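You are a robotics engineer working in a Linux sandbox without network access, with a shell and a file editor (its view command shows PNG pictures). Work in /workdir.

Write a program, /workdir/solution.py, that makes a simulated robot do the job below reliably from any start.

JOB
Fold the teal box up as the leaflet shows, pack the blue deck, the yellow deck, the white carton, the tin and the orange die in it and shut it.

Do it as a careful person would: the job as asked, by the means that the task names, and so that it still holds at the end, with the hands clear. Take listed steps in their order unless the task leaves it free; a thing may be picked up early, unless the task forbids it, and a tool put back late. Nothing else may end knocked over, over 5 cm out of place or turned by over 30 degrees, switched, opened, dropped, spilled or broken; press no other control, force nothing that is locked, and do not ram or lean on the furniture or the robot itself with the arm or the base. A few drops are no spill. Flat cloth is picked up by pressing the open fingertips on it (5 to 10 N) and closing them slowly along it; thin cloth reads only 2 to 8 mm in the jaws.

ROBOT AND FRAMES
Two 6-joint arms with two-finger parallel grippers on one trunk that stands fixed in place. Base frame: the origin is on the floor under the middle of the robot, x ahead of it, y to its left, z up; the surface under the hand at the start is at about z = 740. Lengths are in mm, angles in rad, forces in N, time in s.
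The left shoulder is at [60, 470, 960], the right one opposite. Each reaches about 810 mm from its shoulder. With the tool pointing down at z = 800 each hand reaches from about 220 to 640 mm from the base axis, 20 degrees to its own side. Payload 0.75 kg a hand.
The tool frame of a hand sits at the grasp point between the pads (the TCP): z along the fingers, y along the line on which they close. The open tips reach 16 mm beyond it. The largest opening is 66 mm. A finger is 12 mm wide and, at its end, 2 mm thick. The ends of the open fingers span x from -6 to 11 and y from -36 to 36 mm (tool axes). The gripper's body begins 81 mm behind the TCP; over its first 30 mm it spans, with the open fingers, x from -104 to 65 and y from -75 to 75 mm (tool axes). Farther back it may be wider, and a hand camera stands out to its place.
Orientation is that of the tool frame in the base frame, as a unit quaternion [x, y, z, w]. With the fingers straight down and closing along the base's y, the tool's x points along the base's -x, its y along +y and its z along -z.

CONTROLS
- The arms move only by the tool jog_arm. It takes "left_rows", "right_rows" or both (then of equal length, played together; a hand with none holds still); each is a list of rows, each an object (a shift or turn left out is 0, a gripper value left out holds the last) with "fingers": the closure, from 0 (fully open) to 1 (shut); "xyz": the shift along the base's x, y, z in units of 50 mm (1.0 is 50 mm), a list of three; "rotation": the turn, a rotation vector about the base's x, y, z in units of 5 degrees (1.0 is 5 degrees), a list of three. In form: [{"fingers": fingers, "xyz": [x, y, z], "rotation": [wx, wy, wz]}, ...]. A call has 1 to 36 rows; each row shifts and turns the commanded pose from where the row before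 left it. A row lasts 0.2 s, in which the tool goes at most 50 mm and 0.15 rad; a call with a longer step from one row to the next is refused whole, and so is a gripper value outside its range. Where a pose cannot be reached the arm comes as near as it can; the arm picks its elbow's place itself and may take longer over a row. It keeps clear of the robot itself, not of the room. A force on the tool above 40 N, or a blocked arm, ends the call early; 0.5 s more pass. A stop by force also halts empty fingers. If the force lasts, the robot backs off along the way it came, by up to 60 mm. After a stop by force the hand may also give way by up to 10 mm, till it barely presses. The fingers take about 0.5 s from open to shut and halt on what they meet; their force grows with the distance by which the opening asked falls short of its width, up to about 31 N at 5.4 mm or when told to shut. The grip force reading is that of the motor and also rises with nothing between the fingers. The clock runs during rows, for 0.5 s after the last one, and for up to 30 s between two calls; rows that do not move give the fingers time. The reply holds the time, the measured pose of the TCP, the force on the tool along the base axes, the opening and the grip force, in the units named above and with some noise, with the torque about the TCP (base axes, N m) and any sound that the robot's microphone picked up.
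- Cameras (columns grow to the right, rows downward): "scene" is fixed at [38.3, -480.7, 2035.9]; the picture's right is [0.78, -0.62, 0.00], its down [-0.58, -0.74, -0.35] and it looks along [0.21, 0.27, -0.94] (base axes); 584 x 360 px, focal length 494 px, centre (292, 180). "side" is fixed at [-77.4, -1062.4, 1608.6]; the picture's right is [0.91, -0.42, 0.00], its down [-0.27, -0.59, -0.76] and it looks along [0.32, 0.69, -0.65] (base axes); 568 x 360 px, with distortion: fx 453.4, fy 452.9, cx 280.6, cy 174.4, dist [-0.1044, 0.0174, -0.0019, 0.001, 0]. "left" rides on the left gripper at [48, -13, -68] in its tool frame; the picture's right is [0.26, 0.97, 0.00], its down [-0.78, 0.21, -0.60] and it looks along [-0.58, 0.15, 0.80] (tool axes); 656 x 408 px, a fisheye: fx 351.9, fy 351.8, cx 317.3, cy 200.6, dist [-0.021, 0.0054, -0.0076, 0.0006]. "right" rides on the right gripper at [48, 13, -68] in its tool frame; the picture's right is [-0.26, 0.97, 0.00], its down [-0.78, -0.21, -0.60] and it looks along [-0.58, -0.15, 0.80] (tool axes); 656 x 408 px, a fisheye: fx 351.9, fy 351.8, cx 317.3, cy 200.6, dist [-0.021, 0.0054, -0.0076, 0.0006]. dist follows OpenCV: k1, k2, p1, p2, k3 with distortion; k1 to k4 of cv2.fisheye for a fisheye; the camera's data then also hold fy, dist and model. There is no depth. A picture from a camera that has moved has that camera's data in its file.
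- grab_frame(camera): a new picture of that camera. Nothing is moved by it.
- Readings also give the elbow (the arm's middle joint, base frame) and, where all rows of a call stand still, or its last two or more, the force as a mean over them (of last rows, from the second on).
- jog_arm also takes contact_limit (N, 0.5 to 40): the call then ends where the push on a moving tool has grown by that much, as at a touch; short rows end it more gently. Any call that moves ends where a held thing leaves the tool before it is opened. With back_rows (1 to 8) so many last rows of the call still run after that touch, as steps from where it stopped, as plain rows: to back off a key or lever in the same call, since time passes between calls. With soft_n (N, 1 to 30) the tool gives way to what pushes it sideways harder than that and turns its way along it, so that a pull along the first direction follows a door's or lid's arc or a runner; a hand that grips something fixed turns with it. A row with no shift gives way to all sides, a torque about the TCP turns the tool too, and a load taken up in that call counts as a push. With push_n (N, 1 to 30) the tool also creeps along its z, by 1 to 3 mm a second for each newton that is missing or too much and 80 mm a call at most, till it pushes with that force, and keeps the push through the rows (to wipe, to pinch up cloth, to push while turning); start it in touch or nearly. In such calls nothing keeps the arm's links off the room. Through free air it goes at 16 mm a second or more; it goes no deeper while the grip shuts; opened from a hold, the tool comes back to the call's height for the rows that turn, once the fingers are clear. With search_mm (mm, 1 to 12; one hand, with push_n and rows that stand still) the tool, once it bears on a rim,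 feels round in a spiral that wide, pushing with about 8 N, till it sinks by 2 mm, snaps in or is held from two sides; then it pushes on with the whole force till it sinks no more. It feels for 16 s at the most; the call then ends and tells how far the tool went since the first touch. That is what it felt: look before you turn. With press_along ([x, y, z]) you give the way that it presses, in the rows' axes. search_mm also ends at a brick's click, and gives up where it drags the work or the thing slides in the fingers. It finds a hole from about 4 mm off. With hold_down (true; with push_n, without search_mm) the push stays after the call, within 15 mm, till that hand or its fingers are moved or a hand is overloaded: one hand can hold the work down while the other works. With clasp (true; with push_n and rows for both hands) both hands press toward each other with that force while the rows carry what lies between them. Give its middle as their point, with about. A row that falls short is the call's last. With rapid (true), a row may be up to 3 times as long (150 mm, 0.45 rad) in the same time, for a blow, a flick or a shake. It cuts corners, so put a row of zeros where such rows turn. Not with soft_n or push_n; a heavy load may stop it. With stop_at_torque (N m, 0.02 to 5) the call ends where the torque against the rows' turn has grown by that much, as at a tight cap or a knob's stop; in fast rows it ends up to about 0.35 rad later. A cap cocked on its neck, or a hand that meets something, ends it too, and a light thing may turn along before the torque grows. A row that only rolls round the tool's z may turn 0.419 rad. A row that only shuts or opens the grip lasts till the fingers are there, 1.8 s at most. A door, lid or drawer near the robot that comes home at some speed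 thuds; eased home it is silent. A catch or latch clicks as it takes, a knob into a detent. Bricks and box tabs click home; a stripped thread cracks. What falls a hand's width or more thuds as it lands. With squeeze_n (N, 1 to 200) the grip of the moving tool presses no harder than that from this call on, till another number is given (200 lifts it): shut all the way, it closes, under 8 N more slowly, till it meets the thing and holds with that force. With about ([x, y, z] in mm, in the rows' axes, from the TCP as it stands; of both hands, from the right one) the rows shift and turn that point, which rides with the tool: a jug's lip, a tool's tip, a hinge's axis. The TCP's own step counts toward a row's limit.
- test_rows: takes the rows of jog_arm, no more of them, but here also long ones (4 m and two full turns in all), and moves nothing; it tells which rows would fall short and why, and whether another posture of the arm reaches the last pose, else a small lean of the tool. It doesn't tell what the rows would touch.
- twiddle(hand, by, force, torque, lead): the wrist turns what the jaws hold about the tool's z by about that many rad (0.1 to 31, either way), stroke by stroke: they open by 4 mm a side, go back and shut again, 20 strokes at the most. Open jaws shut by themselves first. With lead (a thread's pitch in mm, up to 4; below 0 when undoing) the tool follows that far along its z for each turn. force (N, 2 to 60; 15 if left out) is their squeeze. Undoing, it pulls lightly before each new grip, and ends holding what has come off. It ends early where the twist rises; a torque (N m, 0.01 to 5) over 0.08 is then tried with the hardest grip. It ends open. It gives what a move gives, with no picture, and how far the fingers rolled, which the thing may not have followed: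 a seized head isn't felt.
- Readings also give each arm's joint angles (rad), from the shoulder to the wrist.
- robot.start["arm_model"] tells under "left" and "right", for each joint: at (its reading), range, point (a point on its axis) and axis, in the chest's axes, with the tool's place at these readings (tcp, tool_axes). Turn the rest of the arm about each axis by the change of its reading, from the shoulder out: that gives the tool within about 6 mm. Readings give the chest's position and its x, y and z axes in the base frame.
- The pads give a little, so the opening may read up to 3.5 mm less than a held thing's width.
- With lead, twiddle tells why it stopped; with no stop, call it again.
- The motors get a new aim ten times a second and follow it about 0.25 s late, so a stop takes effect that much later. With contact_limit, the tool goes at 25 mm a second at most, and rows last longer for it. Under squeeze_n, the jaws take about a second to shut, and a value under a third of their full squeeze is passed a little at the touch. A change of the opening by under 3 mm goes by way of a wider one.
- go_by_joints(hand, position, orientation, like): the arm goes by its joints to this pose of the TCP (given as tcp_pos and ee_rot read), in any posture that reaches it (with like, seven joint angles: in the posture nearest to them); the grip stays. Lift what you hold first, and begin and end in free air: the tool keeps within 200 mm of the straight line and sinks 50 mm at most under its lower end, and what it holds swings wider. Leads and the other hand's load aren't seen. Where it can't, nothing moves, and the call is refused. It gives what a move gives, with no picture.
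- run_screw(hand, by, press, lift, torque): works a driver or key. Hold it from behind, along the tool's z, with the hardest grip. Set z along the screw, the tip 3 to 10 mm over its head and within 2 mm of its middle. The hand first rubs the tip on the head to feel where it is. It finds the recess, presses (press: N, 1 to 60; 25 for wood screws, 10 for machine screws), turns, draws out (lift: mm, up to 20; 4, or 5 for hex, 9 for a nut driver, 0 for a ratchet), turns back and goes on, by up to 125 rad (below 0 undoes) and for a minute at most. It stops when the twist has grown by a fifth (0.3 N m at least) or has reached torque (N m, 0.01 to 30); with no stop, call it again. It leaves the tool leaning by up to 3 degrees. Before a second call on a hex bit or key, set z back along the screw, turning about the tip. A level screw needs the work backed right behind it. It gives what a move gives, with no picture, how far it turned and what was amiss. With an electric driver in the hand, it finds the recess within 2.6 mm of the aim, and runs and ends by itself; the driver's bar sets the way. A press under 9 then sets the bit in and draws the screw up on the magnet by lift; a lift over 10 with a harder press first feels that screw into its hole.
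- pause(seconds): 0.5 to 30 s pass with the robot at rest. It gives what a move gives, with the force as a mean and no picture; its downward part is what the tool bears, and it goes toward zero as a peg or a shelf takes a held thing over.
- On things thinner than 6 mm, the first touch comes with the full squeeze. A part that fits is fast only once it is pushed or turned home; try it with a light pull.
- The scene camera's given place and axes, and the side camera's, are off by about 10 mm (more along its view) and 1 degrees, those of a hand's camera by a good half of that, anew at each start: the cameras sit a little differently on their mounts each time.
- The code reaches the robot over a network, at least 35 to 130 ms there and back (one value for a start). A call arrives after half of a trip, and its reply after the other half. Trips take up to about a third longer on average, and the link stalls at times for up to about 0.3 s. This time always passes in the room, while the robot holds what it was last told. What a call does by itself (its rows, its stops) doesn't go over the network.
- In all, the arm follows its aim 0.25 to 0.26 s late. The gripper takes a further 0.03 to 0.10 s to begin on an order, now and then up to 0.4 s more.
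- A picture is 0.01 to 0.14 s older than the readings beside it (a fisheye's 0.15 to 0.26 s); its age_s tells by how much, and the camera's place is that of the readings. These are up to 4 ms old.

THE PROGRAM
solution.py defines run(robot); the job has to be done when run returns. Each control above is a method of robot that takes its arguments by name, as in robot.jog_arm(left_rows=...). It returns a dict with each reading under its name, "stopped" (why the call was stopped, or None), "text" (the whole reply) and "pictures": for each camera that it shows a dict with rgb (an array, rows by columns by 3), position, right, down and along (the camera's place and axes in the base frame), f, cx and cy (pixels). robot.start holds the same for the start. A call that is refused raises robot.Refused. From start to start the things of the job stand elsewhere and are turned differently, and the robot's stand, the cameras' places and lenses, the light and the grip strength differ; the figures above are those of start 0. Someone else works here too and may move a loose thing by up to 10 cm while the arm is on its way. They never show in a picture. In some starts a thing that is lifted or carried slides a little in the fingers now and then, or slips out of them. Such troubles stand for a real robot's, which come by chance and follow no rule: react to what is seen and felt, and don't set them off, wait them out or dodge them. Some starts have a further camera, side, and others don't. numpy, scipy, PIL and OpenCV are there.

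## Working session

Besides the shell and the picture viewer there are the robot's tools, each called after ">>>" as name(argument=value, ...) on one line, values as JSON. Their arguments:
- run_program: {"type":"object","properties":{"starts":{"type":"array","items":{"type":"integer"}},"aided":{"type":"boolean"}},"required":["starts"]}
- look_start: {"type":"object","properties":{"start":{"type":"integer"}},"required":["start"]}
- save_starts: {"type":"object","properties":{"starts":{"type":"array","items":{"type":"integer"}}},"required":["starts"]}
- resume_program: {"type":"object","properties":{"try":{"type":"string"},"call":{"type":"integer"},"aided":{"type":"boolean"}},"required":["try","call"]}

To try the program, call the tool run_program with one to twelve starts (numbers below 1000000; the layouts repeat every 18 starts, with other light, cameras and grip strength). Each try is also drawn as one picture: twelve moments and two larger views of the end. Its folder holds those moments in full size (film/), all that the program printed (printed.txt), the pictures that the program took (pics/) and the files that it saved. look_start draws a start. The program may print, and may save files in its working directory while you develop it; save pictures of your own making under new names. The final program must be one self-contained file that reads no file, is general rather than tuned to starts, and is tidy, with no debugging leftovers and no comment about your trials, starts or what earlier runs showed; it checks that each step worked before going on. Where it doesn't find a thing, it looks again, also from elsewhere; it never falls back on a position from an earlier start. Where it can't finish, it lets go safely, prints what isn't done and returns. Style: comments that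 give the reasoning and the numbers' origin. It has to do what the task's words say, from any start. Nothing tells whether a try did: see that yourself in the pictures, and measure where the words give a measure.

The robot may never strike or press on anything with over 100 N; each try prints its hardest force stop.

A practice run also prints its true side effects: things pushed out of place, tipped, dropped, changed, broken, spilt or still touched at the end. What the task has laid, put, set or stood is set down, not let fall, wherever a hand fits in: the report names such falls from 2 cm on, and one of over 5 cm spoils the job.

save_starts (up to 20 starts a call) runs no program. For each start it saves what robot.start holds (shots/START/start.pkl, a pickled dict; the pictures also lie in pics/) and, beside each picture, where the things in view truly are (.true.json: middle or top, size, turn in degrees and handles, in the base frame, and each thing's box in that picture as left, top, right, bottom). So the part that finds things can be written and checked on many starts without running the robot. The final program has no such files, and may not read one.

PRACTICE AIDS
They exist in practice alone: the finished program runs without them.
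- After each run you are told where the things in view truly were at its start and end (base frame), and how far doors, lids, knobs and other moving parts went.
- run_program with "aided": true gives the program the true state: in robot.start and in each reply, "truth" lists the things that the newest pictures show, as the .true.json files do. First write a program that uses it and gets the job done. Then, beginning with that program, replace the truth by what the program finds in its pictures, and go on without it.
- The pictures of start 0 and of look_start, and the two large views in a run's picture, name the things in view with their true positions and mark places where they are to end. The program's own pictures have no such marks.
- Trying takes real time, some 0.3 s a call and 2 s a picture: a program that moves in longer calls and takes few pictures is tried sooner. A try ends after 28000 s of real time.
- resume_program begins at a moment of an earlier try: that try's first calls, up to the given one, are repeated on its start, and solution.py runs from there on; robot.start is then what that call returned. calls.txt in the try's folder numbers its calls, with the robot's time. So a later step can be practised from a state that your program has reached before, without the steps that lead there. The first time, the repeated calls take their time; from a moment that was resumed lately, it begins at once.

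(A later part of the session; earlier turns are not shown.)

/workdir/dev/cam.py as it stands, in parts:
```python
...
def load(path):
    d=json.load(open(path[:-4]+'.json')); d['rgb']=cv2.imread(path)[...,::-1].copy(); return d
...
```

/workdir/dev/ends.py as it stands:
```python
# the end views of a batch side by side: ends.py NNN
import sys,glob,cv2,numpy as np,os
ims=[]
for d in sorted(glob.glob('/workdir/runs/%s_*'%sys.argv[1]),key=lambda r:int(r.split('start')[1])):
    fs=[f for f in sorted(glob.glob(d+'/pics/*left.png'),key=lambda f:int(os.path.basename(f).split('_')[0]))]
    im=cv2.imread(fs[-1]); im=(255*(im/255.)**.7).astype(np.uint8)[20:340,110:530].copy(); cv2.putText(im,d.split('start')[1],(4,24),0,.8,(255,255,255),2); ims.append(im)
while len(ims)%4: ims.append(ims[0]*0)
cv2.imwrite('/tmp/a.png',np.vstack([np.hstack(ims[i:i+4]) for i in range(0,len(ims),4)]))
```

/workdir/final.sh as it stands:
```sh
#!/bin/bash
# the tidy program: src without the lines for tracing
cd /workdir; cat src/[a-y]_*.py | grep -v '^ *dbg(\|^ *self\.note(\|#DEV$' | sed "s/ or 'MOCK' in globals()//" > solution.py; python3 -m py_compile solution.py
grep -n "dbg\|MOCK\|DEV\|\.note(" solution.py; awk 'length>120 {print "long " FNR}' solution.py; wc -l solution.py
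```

```bash
cd /workdir; for r in runs/083*; do echo "#### $r"; cat $r/trace.txt | tr '\n' ' ' | sed -E 's/\[[0-9]+[lr] [^|]*\| ([^ ]*) ([^]]*)\]/{\1 \2}/g' | sed -E 's/== ears.*== flap/ ... /; s/<[a-z]+ [^>]*>//g; s/ +/ /g' | cut -c1-2600; echo; grep -c RETRY $r/trace.txt; grep RETRY $r/trace.txt; done; python3 - <<'E'
import pickle,glob
for r in sorted(glob.glob('/workdir/runs/083*')):
    L=pickle.load(open(r+'/log.pkl','rb'))[0]
    print(r,[(n,x['stopped'][:70]) for n,_,k,x in L if x.get('stopped') and 'held' not in x['stopped']])
E
grep -o "== [a-z_]* [0-9]*" runs/083_start6130/trace.txt | tr '\n' ' '; python3 dev/ends.py 083
```

```text
#### runs/083_start3010
cal 9 2.2 scene 0.73 board [499.4 245. ] 149 edge 282 == calibrate 25 t=54 == make_room 25 t=54 {440,-49,18 } {371,-162,19 } {371,-162,19 } {366,-178,20 } NEAR EDGE {366,-178,20 } firm .15/2 .14/3 .12/4 {357,-181,19 s+=6 } .16/0 .14/2 .13/3 b9/7 r39:-1/6 r48:-1/5 r52:-0/6 {346,-182,17 s+=23 } meet-2 r54:0/6 r91:-7/0 {341,-185,17 s+=71 } {428,-176,0 s+=81 } {428,-176,0 } {428,-176,0 } {476,-163,-1 } {476,-163,-1 } .12/4 b10/6 r40:-1/6 r50:0/5 r55:0/6 {484,-156,-1 s-=23 } meet-0 r55:1/6 r93:-9/0 {494,-153,-1 s-=73 } {383,-172,0 s-=81 } == side_walls 142 t=399 {397,-197,10 fe+=129 } {397,-194,11 fe+=73 } {377,-171,0 } {406,-155,-14 be+=125 } {407,-153,-14 be+=70 } {379,-122,6 be-=121 } {379,-119,5 be-=67 } {378,-128,3 fe-=137 } {379,-126,2 fe-=80 } ... 333 t=1004 {346,-56,1 w-=92 P=56 } == set_down 339 t=1019 left 26 w52 hi-1 off4 {346,-56,1 be+=86 } h-2 {346,-56,1 } left 12 w52 hi2 off5 {346,-56,1 } h-2 {346,-56,1 } BUMP 390 -175 -5 left 12 w40 hi0 off2 {390,-175,-5 } BALK {390,-175,-5 } {390,-175,-5 } {390,-175,-5 } {349,-61,0 } left 12 w41 hi-1 off3 {349,-61,0 } h-2 {349,-61,0 } left 0 w45 hi0 off3 {349,-61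,0 } h-1 {349,-61,0 } left 12 w24 hi-0 off4 {349,-61,0 } h-3 {349,-61,0 } {349,-61,0 } == pack 428 t=1224 {349,-61,0 } {349,-61,0 } {349,-57,0 B=91 be+=90 L=52 } {348,-57,0 B=85 P=82 L=66 } {348,-57,0 P=109 L=74 } {348,-59,0 P=119 L=80 } {348,-61,1 P=87 L=93 } {348,-61,1 } {348,-61,1 } == shut 463 t=1314 == finish 465 t=1330 

0
#### runs/083_start4138
cal 9 1.8 scene 0.99 board [499. 113.] 16 edge 282 == calibrate 25 t=55 == make_room 25 t=55 {492,-250,20 } {368,-244,22 } NEAR EDGE {368,-244,22 } firm .14/4 !! 43 row 2 (right): force on tool passed its limit at 40 N (readings are fr {372,-243,22 } .15/3 .14/3 .12/4 b4/0 {367,-246,22 } firm .13/2 {356,-251,22 s+=3 } .16/0 .16/1 .15/2 .10/4 b11/7 r39:-1/5 r47:-1/6 r51:1/4 {342,-261,22 s+=22 } meet-2 r52:-1/6 r87:-9/0 {329,-268,22 s+=67 } {418,-203,0 s+=81 } {418,-203,0 } {418,-203,0 } {469,-193,-1 } {469,-193,-1 } .12/3 b10/6 r40:-0/5 r49:0/6 r54:0/8 {480,-189,0 s-=23 } meet-0 r55:1/6 r92:-10/0 {489,-186,0 s-=72 } {379,-201,-1 s-=81 } == side_walls 162 t=440 {404,-234,15 fe+=124 } {404,-229,15 fe+=68 } {372,-195,0 } {399,-183,-13 be+=126 } {402,-182,-13 be+=71 } {387,-173,-4 be-=132 } {385,-168,-4 be-=76 } {369,-186,-15 fe-=128 } {369,-185,-15 fe-=72 } ... 378 t=1093 {346,-83,-1 I=97 w-=91 P=57 } == set_down 384 t=1107 left 36 w52 hi5 off5 {346,-83,-1 be+=88 } h2 {346,-83,-1 be+=84 } left 31 w52 hi-2 off2 {346,-83,-1 } h-0 {345,-84,-1 be-=85 } BUMP 390 -175 -5 left 20 w40 hi-0 off0 {385,-170,-5 } BALK {385,-170,-5 } {385,-170,-5 } {385,-170,-5 } {340,-82,-1 } left 20 w40 hi2 off2 {340,-82,-1 } h2 {340,-82,-1 } left 0 w45 hi1 off3 {340,-82,-1 } h-0 {340,-82,-1 } left 12 w24 hi2 off2 {340,-82,-1 } h-2 {340,-82,-1 } {340,-82,-1 } == pack 482 t=1317 {340,-82,-1 } {340,-82,-1 } {340,-79,-1 be-=90 B=91 L=51 be+=90 } {339,-81,-1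 B=84 P=79 L=69 } {341,-81,-1 P=107 L=74 } {341,-82,-1 P=117 L=81 } {342,-83,-1 B=90 P=90 L=91 } {342,-83,-1 } {342,-83,-1 } == shut 519 t=1408 == finish 521 t=1423 

0
#### runs/083_start6130
cal 9 2.3 scene 1.00 board [499.5 165.6] 68 edge 290 == calibrate 25 t=52 == make_room 25 t=52 {450,-134,8 } {370,-183,9 } {370,-183,9 } firm .17/0 .13/3 {358,-186,8 s+=6 } .18/0 .16/0 .17/0 .16/4 .14/3 !! 59 row 2 (right): force on tool passed its limit at 45 N (readings are fr {361,-186,7 } firm .17/0 .15/1 .13/4 {354,-187,6 s+=12 } meet0 r51:-0/6 r62:1/5 {348,-188,5 s+=20 } meet-3 r50:0/5 r85:-9/0 {342,-190,5 s+=72 } {457,-186,-1 s+=82 } {457,-186,-1 } .12/3 b10/7 r41:-1/4 !! 116 row 3 (right): force on tool passed its limit at 40 N (readings are fr {464,-182,-1 s-=15 } meet-0 r57:0/5 !! 123 row 2 (right): force on tool passed its limit at 40 N (readings are fr {467,-181,-1 s-=24 } meet-1 r56:1/5 r94:-18/0 {474,-179,-1 s-=72 } {376,-181,-1 s-=82 } == side_walls 143 t=359 {404,-221,19 fe+=120 } {404,-216,18 fe+=64 } {372,-186,0 } {403,-165,-17 be+=123 } {403,-164,-17 be+=68 } {371,-130,3 be-=120 } {371,-128,2 be-=66 } {374,-136,-1 fe-=137 } {374,-133,-1 fe-=80 } ... 358 t=992 {345,-64,0 w-=90 P=55 } == set_down 364 t=1006 left 26 w52 hi3 off2 {345,-64,0 } h1 {345,-65,0 } left 20 w52 hi-1 off3 {345,-65,0 } h0 {345,-65,0 } BUMP 325 -125 16 left 12 w40 hi1 off2 {319,-132,15 } BALK {319,-132,15 } {319,-132,15 } {343,-68,0 } left 12 w40 hi-0 off4 {343,-68,0 } h-0 {343,-68,0 } left 0 w45 hi-1 off5 {343,-68,0 } h-1 {343,-68,0 } left 12 w24 hi-2 off4 {343,-68,0 } h-2 {343,-68,0 } {343,-68,0 } == pack 466 t=1215 {343,-68,0 } {344,-69,-1 } {344,-67,-1 be-=97 B=91 L=52 be+=97 } {343,-65,-1 be-=91 B=85 P=88 L=66 be+=90 } {343,-66,-1 P=112 L=73 } {344,-67,-1 P=120 L=79 } {344,-67,-2 B=90 P=91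 L=89 } {344,-67,-2 } {344,-67,-2 } == shut 498 t=1299 == finish 500 t=1315 

0
#### runs/083_start6208
cal 9 2.3 scene 0.99 board [489.1 111.8] 12 edge 278 == calibrate 25 t=53 == make_room 25 t=53 {492,-250,20 } {376,-244,22 } {376,-244,22 } firm .15/0 .16/0 .15/1 .15/2 .15/3 .9/3 {363,-250,22 s+=4 } .15/0 .14/1 .15/4 .16/2 .11/5 b10/7 r38:-2/6 r46:-2/5 r48:-2/6 {344,-258,22 s+=20 } meet-2 r48:-0/6 r82:-4/5 {317,-269,22 s+=40 } {317,-269,22 } {372,-262,21 } {372,-262,21 } meet-5 r67:-6/0 r96:-8/0 {365,-265,21 s+=74 } {448,-205,-3 s+=82 } {448,-205,-3 } .16/1 .5/3 b14/7 r43:-1/6 !! 119 row 3 (right): force on tool passed its limit at 40 N (readings are fr {451,-200,-3 s-=17 } meet-3 r50:1/6 r84:1/3 {466,-199,-3 s-=42 } meet-7 r73:-8/0 r96:-8/0 {473,-198,-3 s-=71 } {378,-204,-3 s-=81 } == side_walls 148 t=453 {380,-209,-1 fe+=137 } {379,-208,-1 fe+=80 } {408,-185,-18 be+=124 } {409,-185,-18 be+=69 } {398,-181,-14 be-=134 } {399,-179,-14 be-=78 } {373,-193,-25 t2 fe-=129 s-=87 } {373,-193,-25 fe-=74 s-=82 } ... 350 t=1073 {354,-88,-1 I=97 w-=91 P=54 } == set_down 356 t=1087 left 36 w52 hi-1 off4 {354,-88,-1 } h-1 {356,-87,-2 be+=87 } left 26 w52 hi2 off2 {356,-87,-2 } h0 {356,-87,-2 } BUMP 325 -125 16 left 20 w40 hi0 off2 {320,-120,14 } BALK {320,-120,14 } {320,-120,14 } {344,-88,-1 } left 20 w40 hi2 off1 {344,-88,-1 } h1 {344,-88,-1 } left 12 w45 hi-0 off2 {344,-88,-1 } h-1 {344,-88,-1 } left 12 w24 hi0 off4 {344,-88,-1 } h-0 {345,-88,-1 } {345,-88,-1 } == pack 450 t=1300 {345,-88,-1 } {345,-89,-1 } {345,-85,-2 B=91 L=47 be+=90 } {345,-86,-1 be-=89 B=83 P=80 L=70 } {346,-88,-2 P=109 L=74 } {346,-89,-2 P=125 L=78 } {345,-87,-2 B=90 P=90 L=90 } {345,-87,-2 } {345,-87,-2 } == shut 486 t=1392 == finish 488 t=1407 

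0
/workdir/runs/083_start3010 []
/workdir/runs/083_start4138 [(43, 'stopped in row 2 (right hand): the force on the tool passed its limit ')]
/workdir/runs/083_start6130 [(59, 'stopped in row 2 (right hand): the force on the tool passed its limit '), (116, 'stopped in row 3 (right hand): the force on the tool passed its limit '), (123, 'stopped in row 2 (right hand): the force on the tool passed its limit ')]
/workdir/runs/083_start6208 [(119, 'stopped in row 3 (right hand): the force on the tool passed its limit ')]
== calibrate 25 == make_room 25 == side_walls 143 == ears 192 == front_wall 244 == back_ears 265 == raise_lid 285 == wings 348 == flap 358 == set_down 364 == pack 466 == shut 498 == finish 500 
```

View /tmp/a.png

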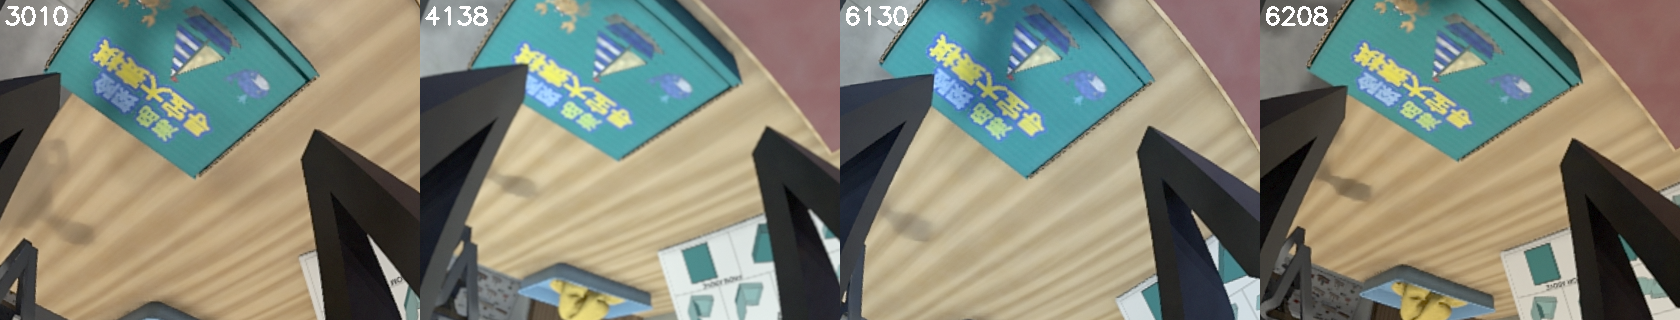

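```bash
cd /workdir; ./final.sh; wc -l solution.py; grep -n -i -E "dbg|MOCK|#DEV|note\(|open\(|truth|pickle" solution.py; python3 -m pyflakes solution.py 2>&1 | head; cp solution.py dev/solution_084.py; rm -rf dev/src_084; cp -r src dev/src_084; diff dev/solution_081.py solution.py; python3 -c "print([(s,s%18) for s in (7003,7023,7044,7064,7086,7107,7120,7144,7150,7178,7187,7200)])"
```

```text
2472 solution.py
2472 solution.py
python3.13: No module named pyflakes
1535a1536,1540
>     @property
>     def grip_z(self):
>         """How high the fingertips hold a wall: above the things, once any may be in the box."""
>         return 33 if any(thing.goes for thing in self.things) else 14
> 
1594,1596c1599,1600
<     def hold_front(self, *place):
<         """The left hand takes the front wall, above the things if any are packed, and carries the
<         box to a place."""
---
>     def hold_front(self, *place, spots=(-45,)):
>         """The left hand takes the front wall at one of these spots along it, and carries the box to a place."""
1598,1599c1602
<         tips = 33 if any(thing.packed for thing in self.things) else 14
<         return self.take_hold("left", [(-45, 78, -1, lean, tips) for lean in (10, 18, 25)], place)
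---
>         return self.take_hold("left", [(x, 78, -1, lean, self.grip_z) for x in spots for lean in (10, 18, 25)], place)
1666c1669
<         top = arm.fk(arm.raised(arm.true_q, way[0].p[2]))[0]
---
>         top = arm.fk(arm.raised(arm.true_q, way[0].p[2] + 10))[0]
1780,1782c1783,1788
<                 # Each stroke draws the blank along, and any nearer the tilted hand would meet the stand.
<                 if self.box.x < 335:
<                     self.slide(368, self.box.y)
---
>                 # Each stroke draws the blank along. Nearer than 335 mm, the tilted hand would meet the stand.
>                 # Beside a flat near wall a fingertip needs 15 mm of table; it gets more after each failure.
>                 flat = s < 0 and self.box.angle[name] < 10
>                 least = max(335, self.table_edge + 155 + 2 * k) if flat else 335
>                 if self.box.x < least:
>                     self.slide(least + 30, min(self.box.y, self.blank_y))
1794c1800
<         from the middle) and room for a fingertip on the table."""
---
>         from the middle) well on the table."""
1799c1805
<         self.side_wall(1, (max(397, self.table_edge + 155), self.blank_y, 0))
---
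>         self.side_wall(1, (max(390, self.table_edge + 172), self.blank_y, 0))
2156c2162
<         for _ in range(3):
---
>         for _ in range(4):
2159c2165,2171
<             self.hold_front(*place)
---
>             try:
>                 self.hold_front(*place, spots=(-45, 0, 45))
>             except OutOfReach:
>                 # The right hand brings the box, by its far wall, to where the left one reaches it.
>                 self.park("left")
>                 self.take_hold("right", [(SIDE_X, 20, -1, lean, self.grip_z) for lean in (0, 15, 25)],
>                                (place[0], min(place[1], -120), 0))
2160a2173
>             self.stand_off("right")
2164c2177
<     def carrying(self, thing, hand, lean, yaw, y, slide, farther=0):
---
>     def carrying(self, thing, hand, lean, yaw, y, slide, high=0, farther=0):
2171,2172c2184,2186
<         # The tips are 13 mm below the thing's top. A leaning hand grips off the middle, toward itself.
<         held = vec(0, side * min(lean, thing.size[1] - 25) / 3, thing.size[2] - 13) + 6 * R[:, 2] * [1, 1, 0]
---
>         # The tips are 13 mm below the thing's top, unless they have gripped it high. A leaning hand grips
>         # off the middle, toward itself.
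>         held = vec(0, side * min(lean, thing.size[1] - 25) / 3, thing.size[2] - 13 + high) + 6 * R[:, 2] * [1, 1, 0]
2177,2179c2191,2193
<         over, entry = vec(*thing.foot[:2], TABLE + WALL + 12), min(y + slide, 24)
<         return [pose(over + 15 * EZ, yaw, OPEN), pose(thing.foot, yaw, min(thing.size[0] + 22, OPEN), 10),
<                 pose(over, yaw, step=12), pose(box.at(x, entry, WALL + 12), box.yaw),
---
>         over, entry = vec(*thing.foot[:2], TABLE + WALL + 15), min(y + slide, 24)
>         return [pose(over + 12 * EZ, yaw, OPEN), pose(thing.foot, yaw, min(thing.size[0] + 22, OPEN), 10),
>                 pose(over, yaw, step=12), pose(box.at(x, entry, WALL + 15), box.yaw),
2193,2194c2207,2209
<                     if self.rig.arms[hand].reaches(self.carrying(thing, hand, lean, yaw, y, slide, farther), margin):
<                         return hand, lean, yaw, y, slide
---
>                     plan = hand, lean, yaw, y, slide
>                     if self.rig.arms[hand].reaches(self.carrying(thing, *plan, farther=farther), margin):
>                         return plan
2205a2221,2223
>         # In free air the hand ends within 15 mm of its aim. Well beyond that, it was stopped on its way.
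>         if np.linalg.norm(arm.p - self.carrying(thing, hand, *plan)[3].p) > 25:
>             return False
2240a2259,2262
>         # Stretched out, the arm may stop some mm high. The thing then hangs that much lower in the fingers.
>         plan += (np.clip(arm.p[2] - take.p[2], 0, 8),)
>         way = self.carrying(thing, *plan)
>         take = way[1]
[(7003, 1), (7023, 3), (7044, 6), (7064, 8), (7086, 12), (7107, 15), (7120, 10), (7144, 16), (7150, 4), (7178, 14), (7187, 5), (7200, 0)]
```

```bash
cd /workdir; ls -d runs/08[3-9]*; cmp solution.py dev/solution_084.py && echo same
```

```text
runs/083_start3010
runs/083_start4138
runs/083_start6130
runs/083_start6208
same
```

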